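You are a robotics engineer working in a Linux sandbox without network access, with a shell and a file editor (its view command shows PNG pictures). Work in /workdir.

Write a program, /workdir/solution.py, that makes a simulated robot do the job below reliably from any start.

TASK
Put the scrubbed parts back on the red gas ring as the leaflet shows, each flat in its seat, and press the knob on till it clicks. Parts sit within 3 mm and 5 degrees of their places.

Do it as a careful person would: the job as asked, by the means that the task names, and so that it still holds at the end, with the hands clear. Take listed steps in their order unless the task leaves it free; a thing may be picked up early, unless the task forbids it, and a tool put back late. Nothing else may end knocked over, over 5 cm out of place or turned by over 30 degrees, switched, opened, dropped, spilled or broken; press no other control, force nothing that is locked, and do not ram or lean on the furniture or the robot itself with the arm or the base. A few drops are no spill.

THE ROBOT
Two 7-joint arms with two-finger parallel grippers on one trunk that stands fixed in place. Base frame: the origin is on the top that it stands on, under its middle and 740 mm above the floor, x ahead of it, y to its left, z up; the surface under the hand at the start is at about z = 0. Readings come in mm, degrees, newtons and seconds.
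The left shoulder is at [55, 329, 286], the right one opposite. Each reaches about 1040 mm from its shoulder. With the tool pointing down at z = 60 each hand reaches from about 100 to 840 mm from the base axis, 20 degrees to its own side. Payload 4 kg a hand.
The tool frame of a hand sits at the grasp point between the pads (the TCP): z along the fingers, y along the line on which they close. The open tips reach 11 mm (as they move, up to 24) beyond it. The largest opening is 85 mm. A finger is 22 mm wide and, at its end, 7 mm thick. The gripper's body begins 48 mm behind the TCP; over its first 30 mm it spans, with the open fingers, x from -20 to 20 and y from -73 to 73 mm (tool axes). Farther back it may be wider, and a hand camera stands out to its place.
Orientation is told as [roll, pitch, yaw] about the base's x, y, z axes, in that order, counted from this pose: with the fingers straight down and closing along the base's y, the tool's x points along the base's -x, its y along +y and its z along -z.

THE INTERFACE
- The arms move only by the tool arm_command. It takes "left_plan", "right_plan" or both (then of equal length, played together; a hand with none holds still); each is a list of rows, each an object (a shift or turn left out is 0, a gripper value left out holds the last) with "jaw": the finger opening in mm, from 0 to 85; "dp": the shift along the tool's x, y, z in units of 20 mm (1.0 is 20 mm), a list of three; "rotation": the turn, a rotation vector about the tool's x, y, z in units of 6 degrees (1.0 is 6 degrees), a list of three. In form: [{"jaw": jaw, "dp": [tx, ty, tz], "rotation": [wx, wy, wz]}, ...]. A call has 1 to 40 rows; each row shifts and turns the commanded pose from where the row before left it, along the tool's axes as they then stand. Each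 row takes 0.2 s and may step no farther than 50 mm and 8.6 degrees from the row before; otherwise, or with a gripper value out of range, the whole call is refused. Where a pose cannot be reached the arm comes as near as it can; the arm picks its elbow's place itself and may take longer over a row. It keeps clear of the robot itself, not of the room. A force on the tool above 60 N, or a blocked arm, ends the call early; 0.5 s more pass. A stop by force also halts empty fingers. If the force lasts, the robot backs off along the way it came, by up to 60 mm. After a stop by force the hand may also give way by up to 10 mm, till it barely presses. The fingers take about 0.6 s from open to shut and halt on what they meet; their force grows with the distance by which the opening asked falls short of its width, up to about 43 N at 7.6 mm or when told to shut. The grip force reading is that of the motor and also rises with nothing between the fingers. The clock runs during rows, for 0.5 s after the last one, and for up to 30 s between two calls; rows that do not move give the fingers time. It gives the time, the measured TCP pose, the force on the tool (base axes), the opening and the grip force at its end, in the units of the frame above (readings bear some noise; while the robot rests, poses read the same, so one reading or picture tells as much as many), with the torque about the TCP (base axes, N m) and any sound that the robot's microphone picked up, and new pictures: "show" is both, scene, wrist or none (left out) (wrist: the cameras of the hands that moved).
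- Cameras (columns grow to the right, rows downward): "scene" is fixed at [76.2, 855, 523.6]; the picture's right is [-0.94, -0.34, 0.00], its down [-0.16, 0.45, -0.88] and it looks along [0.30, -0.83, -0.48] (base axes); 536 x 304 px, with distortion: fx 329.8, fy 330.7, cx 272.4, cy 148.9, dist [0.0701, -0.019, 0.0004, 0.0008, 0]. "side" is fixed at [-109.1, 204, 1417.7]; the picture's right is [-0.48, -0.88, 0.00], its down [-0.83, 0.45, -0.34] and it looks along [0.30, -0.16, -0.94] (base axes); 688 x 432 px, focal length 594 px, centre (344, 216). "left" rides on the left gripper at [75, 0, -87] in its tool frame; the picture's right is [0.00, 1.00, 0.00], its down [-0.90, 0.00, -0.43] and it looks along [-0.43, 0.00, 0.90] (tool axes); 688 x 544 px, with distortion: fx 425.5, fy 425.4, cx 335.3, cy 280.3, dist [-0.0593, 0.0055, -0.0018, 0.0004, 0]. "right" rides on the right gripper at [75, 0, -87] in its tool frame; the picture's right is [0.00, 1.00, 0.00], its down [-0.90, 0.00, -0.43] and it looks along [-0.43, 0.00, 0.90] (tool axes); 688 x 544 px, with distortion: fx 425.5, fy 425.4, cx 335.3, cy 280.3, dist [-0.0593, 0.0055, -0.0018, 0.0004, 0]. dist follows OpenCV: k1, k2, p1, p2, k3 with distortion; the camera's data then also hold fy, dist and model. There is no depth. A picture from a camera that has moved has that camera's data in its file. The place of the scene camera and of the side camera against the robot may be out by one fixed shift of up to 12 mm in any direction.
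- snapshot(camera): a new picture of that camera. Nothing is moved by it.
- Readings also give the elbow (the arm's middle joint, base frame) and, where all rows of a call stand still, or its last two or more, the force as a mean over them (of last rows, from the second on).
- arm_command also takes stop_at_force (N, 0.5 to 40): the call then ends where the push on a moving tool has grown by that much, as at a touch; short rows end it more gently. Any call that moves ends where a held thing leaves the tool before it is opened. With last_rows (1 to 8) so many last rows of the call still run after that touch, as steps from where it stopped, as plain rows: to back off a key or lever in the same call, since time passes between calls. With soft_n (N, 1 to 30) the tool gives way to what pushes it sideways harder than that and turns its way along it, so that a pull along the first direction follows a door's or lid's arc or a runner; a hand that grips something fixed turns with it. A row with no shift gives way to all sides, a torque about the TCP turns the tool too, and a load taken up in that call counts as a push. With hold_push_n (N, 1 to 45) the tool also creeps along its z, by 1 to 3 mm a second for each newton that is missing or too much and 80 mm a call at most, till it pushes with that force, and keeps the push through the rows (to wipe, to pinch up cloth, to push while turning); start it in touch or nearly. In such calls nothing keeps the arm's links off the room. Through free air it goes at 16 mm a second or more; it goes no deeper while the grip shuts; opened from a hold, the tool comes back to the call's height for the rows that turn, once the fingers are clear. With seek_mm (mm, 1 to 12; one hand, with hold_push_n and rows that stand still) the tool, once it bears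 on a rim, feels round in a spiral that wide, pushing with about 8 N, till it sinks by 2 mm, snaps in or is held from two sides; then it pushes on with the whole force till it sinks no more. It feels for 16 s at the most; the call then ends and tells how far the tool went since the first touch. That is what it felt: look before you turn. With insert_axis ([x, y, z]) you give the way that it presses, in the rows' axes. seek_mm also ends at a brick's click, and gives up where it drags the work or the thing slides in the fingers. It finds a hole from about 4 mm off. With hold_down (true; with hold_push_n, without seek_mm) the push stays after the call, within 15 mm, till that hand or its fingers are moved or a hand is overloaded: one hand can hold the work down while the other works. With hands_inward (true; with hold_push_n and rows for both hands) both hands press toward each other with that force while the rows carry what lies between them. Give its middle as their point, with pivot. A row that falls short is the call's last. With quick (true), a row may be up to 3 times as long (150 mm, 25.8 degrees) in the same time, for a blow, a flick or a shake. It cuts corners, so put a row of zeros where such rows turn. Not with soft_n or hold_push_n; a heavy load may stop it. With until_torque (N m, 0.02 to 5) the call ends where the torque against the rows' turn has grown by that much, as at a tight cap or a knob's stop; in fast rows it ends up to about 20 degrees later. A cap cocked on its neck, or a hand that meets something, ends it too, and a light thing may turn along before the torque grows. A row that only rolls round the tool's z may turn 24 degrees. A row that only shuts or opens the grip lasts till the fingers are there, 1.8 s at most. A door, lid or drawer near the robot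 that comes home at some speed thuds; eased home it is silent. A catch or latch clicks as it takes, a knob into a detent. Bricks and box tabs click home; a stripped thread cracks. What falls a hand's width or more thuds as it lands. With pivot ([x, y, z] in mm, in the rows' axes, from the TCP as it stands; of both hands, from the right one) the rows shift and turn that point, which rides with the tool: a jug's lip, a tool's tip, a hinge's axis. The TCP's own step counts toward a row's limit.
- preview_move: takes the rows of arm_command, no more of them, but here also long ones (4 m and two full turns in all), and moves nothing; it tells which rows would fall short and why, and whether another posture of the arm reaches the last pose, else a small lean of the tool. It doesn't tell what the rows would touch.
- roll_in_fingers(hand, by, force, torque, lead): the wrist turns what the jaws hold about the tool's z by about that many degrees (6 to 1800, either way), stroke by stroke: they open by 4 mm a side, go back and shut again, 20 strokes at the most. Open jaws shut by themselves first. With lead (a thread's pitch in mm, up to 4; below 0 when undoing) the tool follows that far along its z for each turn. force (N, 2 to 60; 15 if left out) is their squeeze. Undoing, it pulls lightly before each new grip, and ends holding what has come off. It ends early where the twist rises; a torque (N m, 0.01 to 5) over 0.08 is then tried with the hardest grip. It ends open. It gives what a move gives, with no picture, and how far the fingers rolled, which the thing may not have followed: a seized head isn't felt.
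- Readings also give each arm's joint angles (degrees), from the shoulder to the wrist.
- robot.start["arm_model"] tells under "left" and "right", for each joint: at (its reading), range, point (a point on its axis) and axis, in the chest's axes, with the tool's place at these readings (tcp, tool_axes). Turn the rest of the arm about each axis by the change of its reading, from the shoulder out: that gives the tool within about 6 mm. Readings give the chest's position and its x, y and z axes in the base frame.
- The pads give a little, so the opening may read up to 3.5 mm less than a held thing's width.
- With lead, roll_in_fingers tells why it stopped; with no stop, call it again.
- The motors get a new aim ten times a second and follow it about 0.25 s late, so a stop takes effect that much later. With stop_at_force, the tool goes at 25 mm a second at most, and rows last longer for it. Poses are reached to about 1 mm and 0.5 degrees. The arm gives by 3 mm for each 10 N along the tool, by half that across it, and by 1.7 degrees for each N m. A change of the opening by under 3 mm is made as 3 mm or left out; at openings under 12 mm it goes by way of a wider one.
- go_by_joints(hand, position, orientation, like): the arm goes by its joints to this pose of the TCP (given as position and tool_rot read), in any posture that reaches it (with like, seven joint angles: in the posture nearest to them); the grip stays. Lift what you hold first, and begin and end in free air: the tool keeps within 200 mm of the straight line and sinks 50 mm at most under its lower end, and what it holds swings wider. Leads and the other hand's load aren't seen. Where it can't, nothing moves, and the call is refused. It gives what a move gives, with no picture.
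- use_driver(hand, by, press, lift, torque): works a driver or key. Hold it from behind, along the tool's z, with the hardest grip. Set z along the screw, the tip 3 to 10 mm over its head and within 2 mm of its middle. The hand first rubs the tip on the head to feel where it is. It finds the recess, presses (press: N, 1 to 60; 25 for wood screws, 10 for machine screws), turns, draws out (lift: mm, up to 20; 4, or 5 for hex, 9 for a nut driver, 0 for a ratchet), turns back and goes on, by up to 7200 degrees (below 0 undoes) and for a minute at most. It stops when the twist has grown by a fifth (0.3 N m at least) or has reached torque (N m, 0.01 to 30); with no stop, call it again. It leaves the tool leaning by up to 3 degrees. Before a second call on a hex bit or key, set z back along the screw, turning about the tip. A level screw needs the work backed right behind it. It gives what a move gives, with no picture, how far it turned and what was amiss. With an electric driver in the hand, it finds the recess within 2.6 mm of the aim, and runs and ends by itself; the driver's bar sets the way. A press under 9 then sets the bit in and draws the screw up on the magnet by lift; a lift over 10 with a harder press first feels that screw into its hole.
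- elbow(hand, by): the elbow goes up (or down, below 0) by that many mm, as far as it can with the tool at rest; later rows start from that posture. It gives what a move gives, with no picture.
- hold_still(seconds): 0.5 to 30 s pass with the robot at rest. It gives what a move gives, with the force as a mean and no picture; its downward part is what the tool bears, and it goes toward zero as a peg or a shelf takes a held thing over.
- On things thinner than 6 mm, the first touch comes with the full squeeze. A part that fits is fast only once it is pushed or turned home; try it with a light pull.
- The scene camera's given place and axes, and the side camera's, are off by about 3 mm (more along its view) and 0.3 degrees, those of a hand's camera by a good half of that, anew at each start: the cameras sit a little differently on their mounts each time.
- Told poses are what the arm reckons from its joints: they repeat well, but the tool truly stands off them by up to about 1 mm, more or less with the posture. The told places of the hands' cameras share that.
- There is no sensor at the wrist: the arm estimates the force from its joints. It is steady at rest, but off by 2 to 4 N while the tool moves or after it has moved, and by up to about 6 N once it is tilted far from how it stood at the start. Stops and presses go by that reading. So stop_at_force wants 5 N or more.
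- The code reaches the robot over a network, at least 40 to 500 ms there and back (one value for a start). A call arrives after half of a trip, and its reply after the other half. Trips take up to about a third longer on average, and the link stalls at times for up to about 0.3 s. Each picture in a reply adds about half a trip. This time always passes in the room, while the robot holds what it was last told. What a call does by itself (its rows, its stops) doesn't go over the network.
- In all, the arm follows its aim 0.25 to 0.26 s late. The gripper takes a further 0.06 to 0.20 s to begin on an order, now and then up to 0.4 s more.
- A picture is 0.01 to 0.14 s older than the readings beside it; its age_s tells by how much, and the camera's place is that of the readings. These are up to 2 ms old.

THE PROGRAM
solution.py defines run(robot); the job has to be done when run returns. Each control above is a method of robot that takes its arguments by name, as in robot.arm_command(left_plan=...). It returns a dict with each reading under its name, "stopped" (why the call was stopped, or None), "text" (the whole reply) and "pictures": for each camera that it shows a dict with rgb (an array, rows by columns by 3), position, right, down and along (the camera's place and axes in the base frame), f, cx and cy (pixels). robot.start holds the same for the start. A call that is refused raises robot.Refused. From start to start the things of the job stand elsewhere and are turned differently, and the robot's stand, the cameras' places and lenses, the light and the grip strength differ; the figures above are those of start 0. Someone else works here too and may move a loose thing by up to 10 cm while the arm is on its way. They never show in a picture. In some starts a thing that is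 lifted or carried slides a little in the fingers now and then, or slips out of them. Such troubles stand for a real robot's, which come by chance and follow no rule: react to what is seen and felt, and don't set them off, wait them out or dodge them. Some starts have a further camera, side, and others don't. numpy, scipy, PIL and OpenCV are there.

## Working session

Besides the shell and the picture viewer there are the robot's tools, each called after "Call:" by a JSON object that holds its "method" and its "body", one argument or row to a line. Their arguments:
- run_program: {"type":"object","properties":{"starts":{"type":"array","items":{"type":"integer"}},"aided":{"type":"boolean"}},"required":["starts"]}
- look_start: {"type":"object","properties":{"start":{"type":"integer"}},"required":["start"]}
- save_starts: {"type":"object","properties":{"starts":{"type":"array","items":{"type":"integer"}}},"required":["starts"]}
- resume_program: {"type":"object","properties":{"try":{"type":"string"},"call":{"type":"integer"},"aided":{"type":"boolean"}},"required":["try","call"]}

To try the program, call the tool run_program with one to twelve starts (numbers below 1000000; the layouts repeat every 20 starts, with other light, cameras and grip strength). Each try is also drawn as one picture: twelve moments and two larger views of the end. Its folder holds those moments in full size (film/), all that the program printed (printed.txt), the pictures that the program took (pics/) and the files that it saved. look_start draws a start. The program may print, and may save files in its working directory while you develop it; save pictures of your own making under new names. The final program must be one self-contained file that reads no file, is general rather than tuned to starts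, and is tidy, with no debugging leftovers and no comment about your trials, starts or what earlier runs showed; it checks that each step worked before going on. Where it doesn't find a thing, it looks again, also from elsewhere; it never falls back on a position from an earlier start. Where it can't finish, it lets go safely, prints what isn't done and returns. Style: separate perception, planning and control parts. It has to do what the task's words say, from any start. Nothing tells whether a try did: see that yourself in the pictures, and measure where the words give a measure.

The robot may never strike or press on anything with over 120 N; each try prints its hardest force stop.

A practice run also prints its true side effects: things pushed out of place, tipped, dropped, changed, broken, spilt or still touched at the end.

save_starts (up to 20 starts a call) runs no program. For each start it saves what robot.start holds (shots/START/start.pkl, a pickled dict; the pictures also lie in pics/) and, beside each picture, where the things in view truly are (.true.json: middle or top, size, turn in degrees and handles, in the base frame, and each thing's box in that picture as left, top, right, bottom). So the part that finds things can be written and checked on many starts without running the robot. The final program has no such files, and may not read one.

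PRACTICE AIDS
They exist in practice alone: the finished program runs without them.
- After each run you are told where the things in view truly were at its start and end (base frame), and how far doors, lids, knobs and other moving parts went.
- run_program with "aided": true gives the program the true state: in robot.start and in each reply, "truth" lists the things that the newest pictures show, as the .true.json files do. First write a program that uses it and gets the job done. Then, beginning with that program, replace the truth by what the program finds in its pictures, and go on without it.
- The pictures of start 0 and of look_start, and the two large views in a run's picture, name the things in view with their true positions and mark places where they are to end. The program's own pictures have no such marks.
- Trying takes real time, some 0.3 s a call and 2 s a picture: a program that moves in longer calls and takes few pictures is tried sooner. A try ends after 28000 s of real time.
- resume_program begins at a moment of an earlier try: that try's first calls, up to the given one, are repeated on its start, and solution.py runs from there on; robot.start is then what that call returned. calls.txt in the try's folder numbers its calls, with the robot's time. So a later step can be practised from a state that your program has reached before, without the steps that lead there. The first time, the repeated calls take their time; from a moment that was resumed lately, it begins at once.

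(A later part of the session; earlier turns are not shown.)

Call:
{"method": "run_program", "body": {
  "starts": [37,42,43,50,51,52,53,54,55,56],
  "aided": true
}}

```text
start 37: the program ran to its end; ended at 768 s after 295 calls; force stops 0; side effects: none; picture: runs/020_start37/film.png
truly, at the start (base frame, mm): gas ring middle [310.0, 50.0, 40.0], turned -90.0 degrees; drip dish middle [398.0, 325.0, 11.0], turned -90.0 degrees; burner base middle [220.0, 300.0, 22.0], turned -90.0 degrees; large crown middle [208.0, -209.0, 13.0], turned -82.0 degrees; cover ring middle [225.0, -333.0, 9.0], turned -82.0 degrees; small crown middle [445.0, 448.0, 17.0], turned -90.0 degrees; burner cap middle [380.0, 448.0, 9.0], turned -90.0 degrees; pan support middle [393.0, -250.0, 42.0], turned -82.0 degrees; pot trivet middle [235.0, 418.0, 12.0], turned -90.0 degrees; control knob middle [323.0, 448.0, 14.0], turned -90.0 degrees; gas ring leaflet middle [599.0, 36.0, 133.0], turned -90.0 degrees; burner tray middle [320.0, 360.0, 9.0], turned -90.0 degrees; trivet tray middle [321.0, -259.0, 7.0], turned -82.0 degrees
truly, at the end (base frame, mm): gas ring middle [310.0, 50.0, 40.0], turned -90.0 degrees; drip dish middle [324.0, 50.0, 69.0], turned 90.0 degrees; burner base middle [324.0, 49.0, 84.0], turned -84.0 degrees; large crown middle [324.0, 50.0, 94.0], turned -87.0 degrees; cover ring middle [325.0, 50.0, 104.0], turned 2.0 degrees; small crown middle [324.0, 50.0, 105.0], turned -90.0 degrees; burner cap middle [325.0, 50.0, 118.0], turned -75.0 degrees; pan support middle [325.0, 50.0, 100.0], turned -90.0 degrees; pot trivet middle [324.0, 50.0, 140.0], turned -90.0 degrees; control knob middle [194.0, 50.0, 72.0], turned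 -90.0 degrees; orange cloth middle [313.0, -520.0, 26.0], its own corners [[387.0, -557.0, 3.0], [304.0, -473.0, 3.0], [216.0, -465.0, 3.0], [312.0, -644.0, 3.0]], 28% lying open; burner tray middle [321.0, 359.0, 9.0], turned -90.0 degrees; soap box middle [180.0, -690.0, 17.0], turned -86.0 degrees; trivet tray middle [321.0, -259.0, 7.0], turned -82.0 degrees; steel wool box middle [90.0, -690.0, 20.0], turned -93.0 degrees
Setback: the drip dish can't be seated as it is held
Setback: INJECTED drop of burner base at 0.05 tilt 23
  found burner base [221. 299.  22.] tilt 0; true ([220.0, 298.0, 22.0], 0)
Setback: INJECTED drop of burner cap at 0.40 tilt 8
  found burner cap [360. 288.   9.] tilt 2; true ([359.0, 288.0, 9.0], 0)
Setback: stopped in row 5 (left hand): the held thing left the tool; the commanded pose is now the measured one
  found burner cap [341. 285.   9.] tilt 1; true ([341.0, 285.0, 9.0], 0)
Setback: INJECTED drop of pot trivet at 0.98 tilt 5
  found pot trivet [334.  61. 146.] tilt 0; true ([333.0, 61.0, 146.0], 0)
All parts are seated and the knob has clicked on.

start 42: the program ran to its end; ended at 534 s after 230 calls; force stops 0; side effects: none; picture: runs/020_start42/film.png
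truly, at the start (base frame, mm): gas ring middle [384.0, 108.0, 40.0], turned -89.0 degrees; drip dish middle [419.0, 378.0, 11.0], turned -94.0 degrees; burner base middle [240.0, 364.0, 22.0], turned -94.0 degrees; large crown middle [236.0, -186.0, 13.0], turned -76.0 degrees; cover ring middle [267.0, -307.0, 9.0], turned -76.0 degrees; small crown middle [474.0, 498.0, 17.0], turned -94.0 degrees; burner cap middle [409.0, 502.0, 9.0], turned -94.0 degrees; pan support middle [423.0, -205.0, 42.0], turned -76.0 degrees; pot trivet middle [262.0, 481.0, 12.0], turned -94.0 degrees; control knob middle [352.0, 505.0, 14.0], turned -94.0 degrees; gas ring leaflet middle [649.0, 86.0, 133.0], turned -90.0 degrees; burner tray middle [343.0, 418.0, 9.0], turned -94.0 degrees; trivet tray middle [354.0, -223.0, 7.0], turned -76.0 degrees
truly, at the end (base frame, mm): gas ring middle [384.0, 108.0, 40.0], turned -89.0 degrees; drip dish middle [399.0, 108.0, 69.0], turned -89.0 degrees; burner base middle [398.0, 107.0, 84.0], turned -91.0 degrees; large crown middle [398.0, 108.0, 94.0], turned -89.0 degrees; cover ring middle [398.0, 108.0, 104.0], turned -94.0 degrees; small crown middle [398.0, 108.0, 105.0], turned -78.0 degrees; burner cap middle [399.0, 108.0, 118.0], turned -89.0 degrees; pan support middle [398.0, 108.0, 100.0], turned -89.0 degrees; pot trivet middle [399.0, 108.0, 140.0], turned -89.0 degrees; control knob middle [268.0, 105.0, 72.0], turned -89.0 degrees; orange cloth middle [363.0, -470.0, 26.0], its own corners [[437.0, -507.0, 3.0], [354.0, -423.0, 3.0], [266.0, -415.0, 3.0], [362.0, -594.0, 3.0]], 28% lying open; burner tray middle [343.0, 418.0, 9.0], turned -94.0 degrees; soap box middle [230.0, -640.0, 17.0], turned -86.0 degrees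; steel wool box middle [140.0, -640.0, 20.0], turned -93.0 degrees; trivet tray middle [354.0, -223.0, 7.0], turned -76.0 degrees; polish tin middle [50.0, -650.0, 16.0], turned -90.0 degrees
Setback: INJECTED drop of burner base at 0.15 tilt 22
  found burner base [277. 313.  22.] tilt 0; true ([276.0, 313.0, 22.0], 0)
Setback: INJECTED drop of cover ring at 0.05 tilt 9
  found cover ring [ 311. -295.    7.] tilt 1; true ([312.0, -294.0, 9.0], 0)
Setback: the small crown isn't where it was
Setback: INJECTED drop of small crown at 0.05 tilt 0
  found small crown [424. 424.  17.] tilt 1; true ([424.0, 424.0, 17.0], 0)
All parts are seated and the knob has clicked on.

start 43: the program ran to its end; ended at 1334 s after 524 calls; force stops 0; side effects: none; picture: runs/020_start43/film.png
truly, at the start (base frame, mm): gas ring middle [345.0, 21.0, 40.0], turned -91.0 degrees; drip dish middle [430.0, 280.0, 11.0], turned -88.0 degrees; burner base middle [252.0, 250.0, 22.0], turned -88.0 degrees; large crown middle [248.0, -261.0, 13.0], turned -79.0 degrees; cover ring middle [272.0, -383.0, 9.0], turned -79.0 degrees; small crown middle [473.0, 405.0, 17.0], turned -88.0 degrees; burner cap middle [408.0, 403.0, 9.0], turned -88.0 degrees; pan support middle [434.0, -290.0, 42.0], turned -79.0 degrees; pot trivet middle [264.0, 368.0, 12.0], turned -88.0 degrees; control knob middle [351.0, 401.0, 14.0], turned -88.0 degrees; gas ring leaflet middle [649.0, -14.0, 133.0], turned -90.0 degrees; burner tray middle [351.0, 313.0, 9.0], turned -88.0 degrees; trivet tray middle [363.0, -304.0, 7.0], turned -79.0 degrees
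truly, at the end (base frame, mm): gas ring middle [345.0, 21.0, 40.0], turned -91.0 degrees; drip dish middle [359.0, 20.0, 69.0], turned -91.0 degrees; burner base middle [359.0, 20.0, 84.0], turned -89.0 degrees; large crown middle [360.0, 20.0, 94.0], turned 35.0 degrees; cover ring middle [450.0, 355.0, 9.0], turned 88.0 degrees; small crown middle [382.0, 293.0, 17.0], turned -98.0 degrees; burner cap middle [314.0, 221.0, 9.0], turned 179.0 degrees; pan support middle [403.0, -296.0, 42.0], turned -90.0 degrees; pot trivet middle [263.0, 369.0, 12.0], turned -89.0 degrees; control knob middle [350.0, 401.0, 14.0], turned -89.0 degrees; orange cloth middle [363.0, -570.0, 26.0], its own corners [[437.0, -607.0, 3.0], [354.0, -523.0, 3.0], [266.0, -515.0, 3.0], [362.0, -694.0, 3.0]], 28% lying open; burner tray middle [349.0, 313.0, 9.0], turned -89.0 degrees; trivet tray middle [363.0, -304.0, 7.0], turned -79.0 degrees; soap box middle [230.0, -740.0, 17.0], turned -86.0 degrees; steel wool box middle [140.0, -740.0, 20.0], turned -93.0 degrees; polish tin middle [50.0, -750.0, 16.0], turned -90.0 degrees
Setback: INJECTED drop of burner base at 0.08 tilt 15
  found burner base [276. 193.  22.] tilt 0; true ([275.0, 193.0, 22.0], 0)
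Setback: the large crown isn't where it was
Setback: INJECTED drop of large crown at 0.05 tilt 21
  found large crown [ 258. -208.   19.] tilt 169; true ([257.0, -209.0, 20.0], 169)
Setback: INJECTED drop of small crown at 0.05 tilt 24
  found small crown [487. 406.  17.] tilt 45; true ([486.0, 405.0, 18.0], 44)
Setback: the right arm fell short
Setback: the right arm fell short
  found pan support [ 404. -294.   42.] tilt 0; true ([403.0, -294.0, 42.0], 0)
Setback: stopped in row 2 (left hand): the held thing left the tool; the commanded pose is now the measured one
  found small crown [383. 291.  16.] tilt 1; true ([383.0, 291.0, 17.0], 0)
Setback: stopped in row 5 (left hand): the held thing left the tool; the commanded pose is now the measured one
  found burner cap [315. 221.   8.] tilt 2; true ([314.0, 220.0, 9.0], 0)
Setback: the pan support can't be seated as it is held
  found pan support [ 416. -386.   40.] tilt 1; true ([416.0, -386.0, 40.0], 1)
Setback: the pan support can't be seated as it is held
  found pan support [ 404. -384.   40.] tilt 1; true ([403.0, -384.0, 40.0], 1)
Setback: the right arm fell short
Setback: the right arm fell short
Setback: stopped in row 4 (left hand): the held thing left the tool; the commanded pose is now the measured one
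  found cover ring [361.  21. 104.] tilt 0; true ([360.0, 20.0, 104.0], 0)
Stopped: DEV time cap
Not done: large crown, cover ring, small crown, burner cap, pan support, pot trivet, control knob

start 50: the program ran to its end; ended at 561 s after 227 calls; force stops 0; side effects: stove dish was dropped, not set down; stove ring was dropped, not set down; stove trivet was dropped, not set down; picture: runs/020_start50/film.png
truly, at the start (base frame, mm): gas ring middle [368.0, 117.0, 40.0], turned -89.0 degrees; drip dish middle [444.0, 385.0, 11.0], turned -90.0 degrees; burner base middle [266.0, 360.0, 22.0], turned -90.0 degrees; large crown middle [230.0, -141.0, 13.0], turned -83.0 degrees; cover ring middle [245.0, -265.0, 9.0], turned -83.0 degrees; small crown middle [491.0, 508.0, 17.0], turned -90.0 degrees; burner cap middle [426.0, 508.0, 9.0], turned -90.0 degrees; pan support middle [414.0, -183.0, 42.0], turned -83.0 degrees; pot trivet middle [281.0, 478.0, 12.0], turned -90.0 degrees; control knob middle [369.0, 508.0, 14.0], turned -90.0 degrees; burner tray middle [366.0, 420.0, 9.0], turned -90.0 degrees; gas ring leaflet middle [649.0, 86.0, 133.0], turned -90.0 degrees; trivet tray middle [342.0, -192.0, 7.0], turned -83.0 degrees
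truly, at the end (base frame, mm): gas ring middle [368.0, 117.0, 40.0], turned -89.0 degrees; drip dish middle [383.0, 118.0, 69.0], turned -89.0 degrees; burner base middle [383.0, 117.0, 84.0], turned -89.0 degrees; large crown middle [383.0, 117.0, 94.0], turned -88.0 degrees; cover ring middle [383.0, 118.0, 104.0], turned -89.0 degrees; small crown middle [383.0, 117.0, 105.0], turned -90.0 degrees; burner cap middle [384.0, 117.0, 118.0], turned -89.0 degrees; pan support middle [383.0, 117.0, 100.0], turned -89.0 degrees; pot trivet middle [383.0, 117.0, 140.0], turned -89.0 degrees; control knob middle [252.0, 116.0, 72.0], turned -89.0 degrees; orange cloth middle [363.0, -470.0, 26.0], its own corners [[437.0, -507.0, 3.0], [354.0, -423.0, 3.0], [266.0, -415.0, 3.0], [362.0, -594.0, 3.0]], 28% lying open; burner tray middle [366.0, 420.0, 9.0], turned -90.0 degrees; soap box middle [230.0, -640.0, 17.0], turned -86.0 degrees; steel wool box middle [140.0, -640.0, 20.0], turned -93.0 degrees; trivet tray middle [342.0, -192.0, 7.0], turned -83.0 degrees; polish tin middle [50.0, -650.0, 16.0], turned -90.0 degrees
truly, parts that move: brown carton left top flap turns from 90 (shut) to 0 (open) degrees: 0 at the start, 0 to 0 on the way, 0 at the end
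Setback: INJECTED drop of drip dish at 0.05 tilt 12
  found drip dish [412. 371.  11.] tilt 0; true ([413.0, 372.0, 11.0], 0)
Setback: INJECTED drop of cover ring at 0.05 tilt 24
  found cover ring [ 247. -259.    8.] tilt 0; true ([247.0, -259.0, 9.0], 0)
Setback: INJECTED drop of pot trivet at 0.05 tilt 3
  found pot trivet [302. 465.  14.] tilt 0; true ([303.0, 466.0, 12.0], 0)
All parts are seated and the knob has clicked on.

start 51: the program ran to its end; ended at 578 s after 227 calls; force stops 0; side effects: none; picture: runs/020_start51/film.png
truly, at the start (base frame, mm): gas ring middle [354.0, 13.0, 40.0], turned -87.0 degrees; drip dish middle [424.0, 300.0, 11.0], turned -87.0 degrees; burner base middle [248.0, 265.0, 22.0], turned -87.0 degrees; large crown middle [235.0, -264.0, 13.0], turned -81.0 degrees; cover ring middle [254.0, -388.0, 9.0], turned -81.0 degrees; small crown middle [464.0, 425.0, 17.0], turned -87.0 degrees; burner cap middle [399.0, 421.0, 9.0], turned -87.0 degrees; pan support middle [419.0, -301.0, 42.0], turned -81.0 degrees; pot trivet middle [256.0, 384.0, 12.0], turned -87.0 degrees; control knob middle [342.0, 418.0, 14.0], turned -87.0 degrees; gas ring leaflet middle [649.0, -14.0, 133.0], turned -90.0 degrees; burner tray middle [344.0, 330.0, 9.0], turned -87.0 degrees
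truly, at the end (base frame, mm): gas ring middle [354.0, 13.0, 40.0], turned -87.0 degrees; drip dish middle [368.0, 14.0, 69.0], turned -87.0 degrees; burner base middle [369.0, 14.0, 84.0], turned -87.0 degrees; large crown middle [370.0, 15.0, 94.0], turned -85.0 degrees; cover ring middle [370.0, 15.0, 104.0], turned -87.0 degrees; small crown middle [370.0, 15.0, 105.0], turned -86.0 degrees; burner cap middle [370.0, 15.0, 118.0], turned -87.0 degrees; pan support middle [369.0, 15.0, 100.0], turned -87.0 degrees; pot trivet middle [369.0, 15.0, 140.0], turned -86.0 degrees; control knob middle [239.0, 7.0, 72.0], turned -86.0 degrees; orange cloth middle [363.0, -570.0, 26.0], its own corners [[437.0, -607.0, 3.0], [354.0, -523.0, 3.0], [266.0, -515.0, 3.0], [362.0, -694.0, 3.0]], 28% lying open; burner tray middle [344.0, 330.0, 9.0], turned -87.0 degrees; trivet tray middle [348.0, -312.0, 7.0], turned -81.0 degrees; soap box middle [230.0, -740.0, 17.0], turned -86.0 degrees; steel wool box middle [140.0, -740.0, 20.0], turned -93.0 degrees
Setback: INJECTED drop of pan support at 0.89 tilt 8
  found pan support [375. -33. 109.] tilt 6; true ([375.0, -33.0, 109.0], 6)
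Setback: INJECTED drop of pot trivet at 0.05 tilt 15
  found pot trivet [268. 346.  12.] tilt 0; true ([269.0, 346.0, 12.0], 0)
Setback: INJECTED drop of control knob at 0.05 tilt 4
  found control knob [337. 397.  13.] tilt 1; true ([337.0, 397.0, 14.0], 0)
All parts are seated and the knob has clicked on.

start 52: the program ran to its end; ended at 902 s after 338 calls; force stops 0; side effects: none; picture: runs/020_start52/film.png
truly, at the start (base frame, mm): gas ring middle [325.0, 68.0, 40.0], turned -93.0 degrees; drip dish middle [377.0, 337.0, 11.0], turned -91.0 degrees; burner base middle [199.0, 314.0, 22.0], turned -91.0 degrees; large crown middle [204.0, -215.0, 13.0], turned -81.0 degrees; cover ring middle [223.0, -339.0, 9.0], turned -81.0 degrees; small crown middle [425.0, 460.0, 17.0], turned -91.0 degrees; burner cap middle [360.0, 461.0, 9.0], turned -91.0 degrees; pan support middle [388.0, -253.0, 42.0], turned -81.0 degrees; pot trivet middle [215.0, 432.0, 12.0], turned -91.0 degrees; control knob middle [303.0, 461.0, 14.0], turned -91.0 degrees; gas ring leaflet middle [599.0, 36.0, 133.0], turned -90.0 degrees; burner tray middle [299.0, 373.0, 9.0], turned -91.0 degrees; trivet tray middle [317.0, -263.0, 7.0], turned -81.0 degrees
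truly, at the end (base frame, mm): gas ring middle [325.0, 68.0, 40.0], turned -93.0 degrees; drip dish middle [338.0, 67.0, 69.0], turned -93.0 degrees; burner base middle [339.0, 67.0, 84.0], turned -96.0 degrees; large crown middle [339.0, 68.0, 94.0], turned -93.0 degrees; cover ring middle [340.0, 69.0, 104.0], turned -5.0 degrees; small crown middle [339.0, 68.0, 105.0], turned 102.0 degrees; burner cap middle [339.0, 69.0, 118.0], turned -93.0 degrees; pan support middle [339.0, 67.0, 100.0], turned -93.0 degrees; pot trivet middle [340.0, 67.0, 140.0], turned -93.0 degrees; control knob middle [209.0, 74.0, 72.0], turned -97.0 degrees; orange cloth middle [313.0, -520.0, 26.0], its own corners [[387.0, -557.0, 3.0], [304.0, -473.0, 3.0], [216.0, -465.0, 3.0], [312.0, -644.0, 3.0]], 28% lying open; burner tray middle [299.0, 373.0, 9.0], turned -91.0 degrees; trivet tray middle [317.0, -263.0, 7.0], turned -81.0 degrees; soap box middle [180.0, -690.0, 17.0], turned -86.0 degrees; steel wool box middle [90.0, -690.0, 20.0], turned -93.0 degrees
Setback: stopped in row 3 (left hand): the held thing left the tool; the commanded pose is now the measured one
  found burner base [197. 315.  23.] tilt 1; true ([198.0, 315.0, 22.0], 0)
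Setback: INJECTED drop of large crown at 0.22 tilt 13
  found large crown [ 231. -122.   19.] tilt 13; true ([232.0, -123.0, 19.0], 13)
Setback: INJECTED drop of cover ring at 0.98 tilt 2
  found cover ring [343.  72. 106.] tilt 4; true ([343.0, 72.0, 106.0], 3)
Setback: stopped in row 18 (left hand): the held thing left the tool; the commanded pose is now the measured one
  found small crown [445. 120.  74.] tilt 179; true ([445.0, 120.0, 75.0], 180)
Setback: INJECTED drop of pan support at 0.93 tilt 18
  found pan support [348.  31. 108.] tilt 6; true ([349.0, 31.0, 109.0], 6)
All parts are seated and the knob has clicked on.

start 53: the program ran to its end; ended at 571 s after 245 calls; force stops 0; side effects: none; picture: runs/020_start53/film.png
truly, at the start (base frame, mm): gas ring middle [360.0, 50.0, 40.0], turned -90.0 degrees; drip dish middle [442.0, 330.0, 11.0], turned -88.0 degrees; burner base middle [264.0, 300.0, 22.0], turned -88.0 degrees; large crown middle [244.0, -224.0, 13.0], turned -77.0 degrees; cover ring middle [273.0, -346.0, 9.0], turned -77.0 degrees; small crown middle [485.0, 455.0, 17.0], turned -88.0 degrees; burner cap middle [420.0, 453.0, 9.0], turned -88.0 degrees; pan support middle [431.0, -247.0, 42.0], turned -77.0 degrees; pot trivet middle [276.0, 418.0, 12.0], turned -88.0 degrees; control knob middle [363.0, 451.0, 14.0], turned -88.0 degrees; gas ring leaflet middle [649.0, 36.0, 133.0], turned -90.0 degrees; burner tray middle [363.0, 363.0, 9.0], turned -88.0 degrees; trivet tray middle [361.0, -264.0, 7.0], turned -77.0 degrees
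truly, at the end (base frame, mm): gas ring middle [360.0, 50.0, 40.0], turned -90.0 degrees; drip dish middle [375.0, 50.0, 69.0], turned -85.0 degrees; burner base middle [373.0, 50.0, 84.0], turned -94.0 degrees; large crown middle [373.0, 51.0, 94.0], turned -91.0 degrees; cover ring middle [373.0, 51.0, 104.0], turned -91.0 degrees; small crown middle [374.0, 50.0, 105.0], turned -92.0 degrees; burner cap middle [374.0, 50.0, 118.0], turned -90.0 degrees; pan support middle [374.0, 50.0, 100.0], turned -90.0 degrees; pot trivet middle [374.0, 50.0, 140.0], turned -90.0 degrees; control knob middle [244.0, 50.0, 72.0], turned -90.0 degrees; orange cloth middle [363.0, -520.0, 26.0], its own corners [[437.0, -557.0, 3.0], [354.0, -473.0, 3.0], [266.0, -465.0, 3.0], [362.0, -644.0, 3.0]], 28% lying open; burner tray middle [362.0, 363.0, 9.0], turned -88.0 degrees; soap box middle [230.0, -690.0, 17.0], turned -86.0 degrees; trivet tray middle [361.0, -264.0, 7.0], turned -77.0 degrees; steel wool box middle [140.0, -690.0, 20.0], turned -93.0 degrees; polish tin middle [50.0, -700.0, 16.0], turned -90.0 degrees
Setback: INJECTED drop of drip dish at 0.69 tilt 25
  found drip dish [367. 237.  43.] tilt 24; true ([368.0, 236.0, 43.0], 24)
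Setback: INJECTED drop of burner base at 0.85 tilt 13
  found burner base [347.  91.  83.] tilt 4; true ([347.0, 90.0, 83.0], 4)
Setback: INJECTED drop of cover ring at 0.05 tilt 3
  found cover ring [ 321. -356.    9.] tilt 0; true ([321.0, -357.0, 9.0], 0)
Setback: stopped in row 11 (left hand): the held thing left the tool; the commanded pose is now the measured one
  found small crown [448. 334.  16.] tilt 1; true ([448.0, 333.0, 17.0], 0)
All parts are seated and the knob has clicked on.

start 54: the program ran to its end; ended at 610 s after 257 calls; force stops 0; side effects: none; picture: runs/020_start54/film.png
truly, at the start (base frame, mm): gas ring middle [366.0, 19.0, 40.0], turned -92.0 degrees; drip dish middle [418.0, 286.0, 11.0], turned -97.0 degrees; burner base middle [239.0, 283.0, 22.0], turned -97.0 degrees; large crown middle [243.0, -260.0, 13.0], turned -80.0 degrees; cover ring middle [265.0, -383.0, 9.0], turned -80.0 degrees; small crown middle [481.0, 402.0, 17.0], turned -97.0 degrees; burner cap middle [416.0, 410.0, 9.0], turned -97.0 degrees; pan support middle [429.0, -293.0, 42.0], turned -80.0 degrees; pot trivet middle [269.0, 399.0, 12.0], turned -97.0 degrees; control knob middle [360.0, 417.0, 14.0], turned -97.0 degrees; door lever middle [772.0, 812.0, 281.0], turned to -0.0 degrees (shut 0.0, open 40.0); burner tray middle [346.0, 330.0, 9.0], turned -97.0 degrees; gas ring leaflet middle [649.0, -14.0, 133.0], turned -90.0 degrees
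truly, at the end (base frame, mm): gas ring middle [366.0, 19.0, 40.0], turned -92.0 degrees; drip dish middle [380.0, 18.0, 69.0], turned -92.0 degrees; burner base middle [381.0, 18.0, 84.0], turned -91.0 degrees; large crown middle [380.0, 18.0, 94.0], turned -89.0 degrees; cover ring middle [380.0, 18.0, 104.0], turned -109.0 degrees; small crown middle [381.0, 18.0, 105.0], turned -92.0 degrees; burner cap middle [381.0, 17.0, 118.0], turned -92.0 degrees; pan support middle [381.0, 18.0, 100.0], turned -92.0 degrees; pot trivet middle [380.0, 18.0, 140.0], turned -92.0 degrees; control knob middle [250.0, 22.0, 72.0], turned 38.0 degrees; orange cloth middle [363.0, -570.0, 26.0], its own corners [[437.0, -607.0, 3.0], [354.0, -523.0, 3.0], [266.0, -515.0, 3.0], [362.0, -694.0, 3.0]], 28% lying open; burner tray middle [346.0, 330.0, 9.0], turned -97.0 degrees; trivet tray middle [358.0, -305.0, 7.0], turned -80.0 degrees; soap box middle [230.0, -740.0, 17.0], turned -86.0 degrees; steel wool box middle [140.0, -740.0, 20.0], turned -93.0 degrees
truly, parts that move: door lever turns from 0 (shut) to 40 (open) degrees: -0 at the start, -0 to -0 on the way, -0 at the end
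Setback: INJECTED drop of cover ring at 0.62 tilt 17
  found cover ring [ 363. -153.   18.] tilt 173; true ([363.0, -154.0, 16.0], 13)
Setback: the cover ring isn't where it was
Setback: INJECTED drop of pan support at 0.05 tilt 25
  found pan support [ 458. -355.   39.] tilt 1; true ([457.0, -354.0, 40.0], 1)
Setback: INJECTED drop of control knob at 0.79 tilt 12
  found control knob [225. 182.  14.] tilt 3; true ([225.0, 183.0, 10.0], 180)
Setback: the control knob isn't where it was
All parts are seated and the knob has clicked on.

start 55: the program ran to its end; ended at 840 s after 328 calls; force stops 0; side effects: none; picture: runs/020_start55/film.png
truly, at the start (base frame, mm): gas ring middle [384.0, 19.0, 40.0], turned -89.0 degrees; drip dish middle [437.0, 268.0, 11.0], turned -89.0 degrees; burner base middle [260.0, 240.0, 22.0], turned -89.0 degrees; large crown middle [266.0, -268.0, 13.0], turned -76.0 degrees; cover ring middle [296.0, -389.0, 9.0], turned -76.0 degrees; small crown middle [483.0, 391.0, 17.0], turned -89.0 degrees; burner cap middle [418.0, 390.0, 9.0], turned -89.0 degrees; pan support middle [454.0, -288.0, 42.0], turned -76.0 degrees; pot trivet middle [273.0, 358.0, 12.0], turned -89.0 degrees; control knob middle [361.0, 389.0, 14.0], turned -89.0 degrees; burner tray middle [359.0, 301.0, 9.0], turned -89.0 degrees; gas ring leaflet middle [649.0, -14.0, 133.0], turned -90.0 degrees; trivet tray middle [384.0, -305.0, 7.0], turned -76.0 degrees
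truly, at the end (base frame, mm): gas ring middle [384.0, 19.0, 40.0], turned -89.0 degrees; drip dish middle [397.0, 19.0, 69.0], turned -90.0 degrees; burner base middle [397.0, 19.0, 84.0], turned -85.0 degrees; large crown middle [398.0, 20.0, 94.0], turned -89.0 degrees; cover ring middle [399.0, 19.0, 104.0], turned -90.0 degrees; small crown middle [398.0, 19.0, 105.0], turned -169.0 degrees; burner cap middle [398.0, 20.0, 118.0], turned -89.0 degrees; pan support middle [398.0, 19.0, 100.0], turned -89.0 degrees; pot trivet middle [398.0, 19.0, 140.0], turned -89.0 degrees; control knob middle [268.0, 18.0, 72.0], turned -85.0 degrees; orange cloth middle [363.0, -570.0, 26.0], its own corners [[437.0, -607.0, 3.0], [354.0, -523.0, 3.0], [266.0, -515.0, 3.0], [362.0, -694.0, 3.0]], 28% lying open; trivet tray middle [384.0, -307.0, 7.0], turned -76.0 degrees; burner tray middle [359.0, 302.0, 9.0], turned -89.0 degrees; soap box middle [230.0, -740.0, 17.0], turned -86.0 degrees; steel wool box middle [140.0, -740.0, 20.0], turned -93.0 degrees
Setback: INJECTED drop of small crown at 0.95 tilt 22
  found small crown [404.   0. 116.] tilt 170; true ([404.0, 1.0, 116.0], 171)
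Setback: INJECTED drop of pan support at 0.52 tilt 16
  found pan support [ 429. -137.   69.] tilt 22; true ([430.0, -138.0, 70.0], 22)
Setback: the pan support can't be seated as it is held
  found pan support [ 434. -382.   40.] tilt 1; true ([434.0, -383.0, 40.0], 1)
Setback: the pan support can't be seated as it is held
  found pan support [ 435. -374.   46.] tilt 3; true ([435.0, -375.0, 47.0], 3)
Setback: stopped in row 10 (right hand): the held thing left the tool; the commanded pose is now the measured one
  found pan support [ 431. -390.   39.] tilt 2; true ([431.0, -391.0, 40.0], 1)
Setback: INJECTED drop of pot trivet at 0.05 tilt 1
  found pot trivet [280. 359.  11.] tilt 0; true ([280.0, 359.0, 12.0], 0)
All parts are seated and the knob has clicked on.

start 56: the program ran to its end; ended at 628 s after 278 calls; force stops 0; side effects: none; picture: runs/020_start56/film.png
truly, at the start (base frame, mm): gas ring middle [349.0, 13.0, 40.0], turned -92.0 degrees; drip dish middle [425.0, 295.0, 11.0], turned -98.0 degrees; burner base middle [245.0, 294.0, 22.0], turned -98.0 degrees; large crown middle [233.0, -250.0, 13.0], turned -84.0 degrees; cover ring middle [247.0, -374.0, 9.0], turned -84.0 degrees; small crown middle [488.0, 411.0, 17.0], turned -98.0 degrees; burner cap middle [424.0, 419.0, 9.0], turned -98.0 degrees; pan support middle [417.0, -294.0, 42.0], turned -84.0 degrees; pot trivet middle [276.0, 409.0, 12.0], turned -98.0 degrees; control knob middle [368.0, 427.0, 14.0], turned -98.0 degrees; gas ring leaflet middle [649.0, -14.0, 133.0], turned -90.0 degrees; burner tray middle [353.0, 340.0, 9.0], turned -98.0 degrees; trivet tray middle [345.0, -302.0, 7.0], turned -84.0 degrees
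truly, at the end (base frame, mm): gas ring middle [349.0, 13.0, 40.0], turned -92.0 degrees; drip dish middle [364.0, 13.0, 69.0], turned -91.0 degrees; burner base middle [363.0, 12.0, 84.0], turned -88.0 degrees; large crown middle [363.0, 12.0, 94.0], turned -91.0 degrees; cover ring middle [363.0, 12.0, 104.0], turned -83.0 degrees; small crown middle [363.0, 13.0, 105.0], turned -91.0 degrees; burner cap middle [363.0, 13.0, 118.0], turned -95.0 degrees; pan support middle [362.0, 13.0, 100.0], turned -91.0 degrees; pot trivet middle [363.0, 13.0, 140.0], turned -92.0 degrees; control knob middle [233.0, 17.0, 72.0], turned -92.0 degrees; orange cloth middle [363.0, -570.0, 26.0], its own corners [[437.0, -607.0, 3.0], [354.0, -523.0, 3.0], [266.0, -515.0, 3.0], [362.0, -694.0, 3.0]], 28% lying open; burner tray middle [353.0, 340.0, 9.0], turned -98.0 degrees; trivet tray middle [345.0, -302.0, 7.0], turned -84.0 degrees; soap box middle [230.0, -740.0, 17.0], turned -86.0 degrees; steel wool box middle [140.0, -740.0, 20.0], turned -93.0 degrees
Setback: INJECTED drop of burner base at 0.36 tilt 19
  found burner base [246. 295.  22.] tilt 0; true ([246.0, 294.0, 22.0], 0)
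Setback: INJECTED drop of cover ring at 0.05 tilt 13
  found cover ring [ 306. -359.   30.] tilt 26; true ([306.0, -360.0, 30.0], 26)
Setback: the fingers got no hold of the cover ring
  found cover ring [ 296. -361.   28.] tilt 23; true ([296.0, -361.0, 28.0], 23)
Setback: the fingers got no hold of the cover ring
  found cover ring [ 293. -355.    9.] tilt 0; true ([293.0, -356.0, 9.0], 0)
Setback: INJECTED drop of burner cap at 0.63 tilt 16
  found burner cap [424. 179.  13.] tilt 27; true ([423.0, 178.0, 13.0], 24)
Setback: stopped in row 4 (left hand): the held thing left the tool; the commanded pose is now the measured one
  found pot trivet [276. 412.  11.] tilt 0; true ([276.0, 411.0, 12.0], 0)
All parts are seated and the knob has clicked on.
```

```bash
cd /workdir; grep -n "^==\|PRINT\|PLAN\|FOUND" runs/020_start43/log.txt | cut -c1-170 | sed -n 38,175p
```

```text
319:== release large crown
325:== inspect
344:== install large crown
345:PLAN large crown left part [451.83 315.81   3.43] yaw -89.60 tilt 0.22 tool yaw 70 slant 0 lean 0 open 27.0 True 1.0s
356:== lift large crown
364:== lower large crown
375:== release large crown
383:== install cover ring
384:PLAN cover ring right part [ 272.77 -383.32    2.93] yaw 11.33 tilt 0.12 tool yaw -99 slant 0 lean 0 open 29.5 True 0.2s
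397:== lift cover ring
405:== lower cover ring
416:== release cover ring
424:== install small crown
425:PLAN small crown left part [473.52 404.89   4.26] yaw 1.88 tilt 0.06 tool yaw 42 slant 0 lean 0 open 45.0 True 0.1s
441:PRINT Setback: INJECTED drop of small crown at 0.05 tilt 24
442:== set_down
444:== search small crown
475:FOUND small crown [487. 406.  17.] tilt 45; true ([486.0, 405.0, 18.0], 44)
476:== inspect
497:== install small crown
498:PLAN small crown left part [483.4  397.76   8.48] yaw 1.88 tilt 44.69 tool yaw 49 slant 45 lean 0 open 45.0 True 0.1s
509:== lift small crown
517:== lower small crown
528:== release small crown
536:== install burner cap
537:PLAN burner cap left part [408.23 403.01   3.59] yaw 1.88 tilt 0.18 tool yaw 47 slant 0 lean 0 open 50.0 True 0.1s
548:== lift burner cap
556:== lower burner cap
567:== release burner cap
575:== install pan support
576:PLAN pan support right part [ 434.88 -289.26    4.26] yaw 11.37 tilt 0.15 tool yaw -79 slant 0 lean 0 open 18.5 True 0.0s
588:== lift pan support
596:== lower pan support
598:PRINT Setback: the right arm fell short
599:== set_down
601:== lift pan support
603:PRINT Setback: the right arm fell short
604:== set_down
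606:== lift pan support
616:== release pan support
622:== search pan support
638:FOUND pan support [ 404. -294.   42.] tilt 0; true ([403.0, -294.0, 42.0], 0)
639:== inspect
668:== put_aside burner cap
669:PLAN burner cap right part [360.94  21.23 113.  ] yaw -0.53 tilt 0.00 tool yaw -1 slant 0 lean 0 open 50.0 False 0.1s
680:== set_down
682:== lift burner cap
691:== release burner cap
697:== inspect
725:== put_aside small crown
726:PLAN small crown left part [361.36  20.8   92.  ] yaw -0.26 tilt 0.00 tool yaw 60 slant 0 lean 0 open 40.0 False 0.3s
738:== set_down
740:== lift small crown
749:== release small crown
755:== inspect
782:== put_aside cover ring
783:PLAN cover ring left part [360.81  19.12  98.83] yaw -0.93 tilt 0.30 tool yaw 44 slant 0 lean 0 open 29.5 False 0.3s
794:== set_down
796:== lift cover ring
805:== release cover ring
811:== inspect
831:== install cover ring
832:PLAN cover ring left part [440.16 365.15   3.19] yaw 90.20 tilt 0.12 tool yaw 35 slant 0 lean 0 open 29.5 True 0.4s
843:== lift cover ring
851:== lower cover ring
862:== release cover ring
870:== install small crown
871:PLAN small crown left part [382.3  293.06   3.36] yaw 0.10 tilt 0.35 tool yaw 35 slant 0 lean 0 open 45.0 True 0.1s
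882:== lift small crown
884:PRINT Setback: stopped in row 2 (left hand): the held thing left the tool; the commanded pose is now the measured one
885:== set_down
887:== search small crown
908:FOUND small crown [383. 291.  16.] tilt 1; true ([383.0, 291.0, 17.0], 0)
909:== inspect
930:== install small crown
931:PLAN small crown left part [383.13 290.89   3.58] yaw 1.88 tilt 0.55 tool yaw 92 slant 1 lean 0 open 45.0 True 0.1s
942:== lift small crown
950:== lower small crown
961:== release small crown
969:== install burner cap
970:PLAN burner cap left part [314.7  220.17   3.43] yaw -45.00 tilt 0.67 tool yaw 45 slant 1 lean 0 open 50.0 True 0.1s
981:== lift burner cap
983:PRINT Setback: stopped in row 5 (left hand): the held thing left the tool; the commanded pose is now the measured one
984:== set_down
986:== search burner cap
1005:FOUND burner cap [315. 221.   8.] tilt 2; true ([314.0, 220.0, 9.0], 0)
1006:== inspect
1031:== install burner cap
1032:PLAN burner cap left part [314.72 220.53   3.34] yaw 1.88 tilt 1.91 tool yaw 92 slant 2 lean 0 open 50.0 True 0.2s
1043:== lift burner cap
1051:== lower burner cap
1062:== release burner cap
1070:== install pan support
1071:PLAN pan support right part [ 403.65 -293.7     3.67] yaw 0.12 tilt 0.10 tool yaw -90 slant 0 lean 0 open 18.5 True 0.0s
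1083:== lift pan support
1090:PRINT Setback: the pan support can't be seated as it is held
1091:== set_down
1093:== lift pan support
1102:== release pan support
1108:== search pan support
1124:FOUND pan support [ 416. -386.   40.] tilt 1; true ([416.0, -386.0, 40.0], 1)
1125:== inspect
1151:== install pan support
1152:PLAN pan support right part [ 416.55 -385.1     1.97] yaw 87.52 tilt 1.38 tool yaw -92 slant 1 lean 0 open 18.5 True 0.0s
1163:== lift pan support
1170:PRINT Setback: the pan support can't be seated as it is held
1171:== set_down
1173:== lift pan support
1182:== release pan support
1188:== search pan support
1203:FOUND pan support [ 404. -384.   40.] tilt 1; true ([403.0, -384.0, 40.0], 1)
1204:== inspect
1230:== install pan support
1231:PLAN pan support right part [ 404.26 -383.04    1.66] yaw 2.37 tilt 1.36 tool yaw -88 slant 1 lean 0 open 18.5 True 0.0s
1243:== lift pan support
1251:== lower pan support
1253:PRINT Setback: the right arm fell short
1254:== set_down
1256:== lift pan support
1258:PRINT Setback: the right arm fell short
1259:== set_down
1261:== lift pan support
1271:== release pan support
1277:== inspect
1309:== put_aside burner cap
1310:PLAN burner cap right part [360.47  18.92 112.81] yaw -0.08 tilt 1.01 tool yaw -0 slant 1 lean 0 open 50.0 False 0.1s
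1321:== set_down
1323:== lift burner cap
1332:== release burner cap
1338:== inspect
1366:== put_aside small crown
1367:PLAN small crown left part [360.7  19.4  92. ] yaw 0.06 tilt 0.00 tool yaw 45 slant 0 lean 0 open 40.0 False 0.3s
1379:== set_down
1381:== lift small crown
1390:== release small crown
1396:== inspect
1423:== put_aside cover ring
1424:PLAN cover ring left part [360.25  18.44  98.73] yaw 89.82 tilt 0.25 tool yaw 15 slant 0 lean 0 open 29.5 False 0.3s
```

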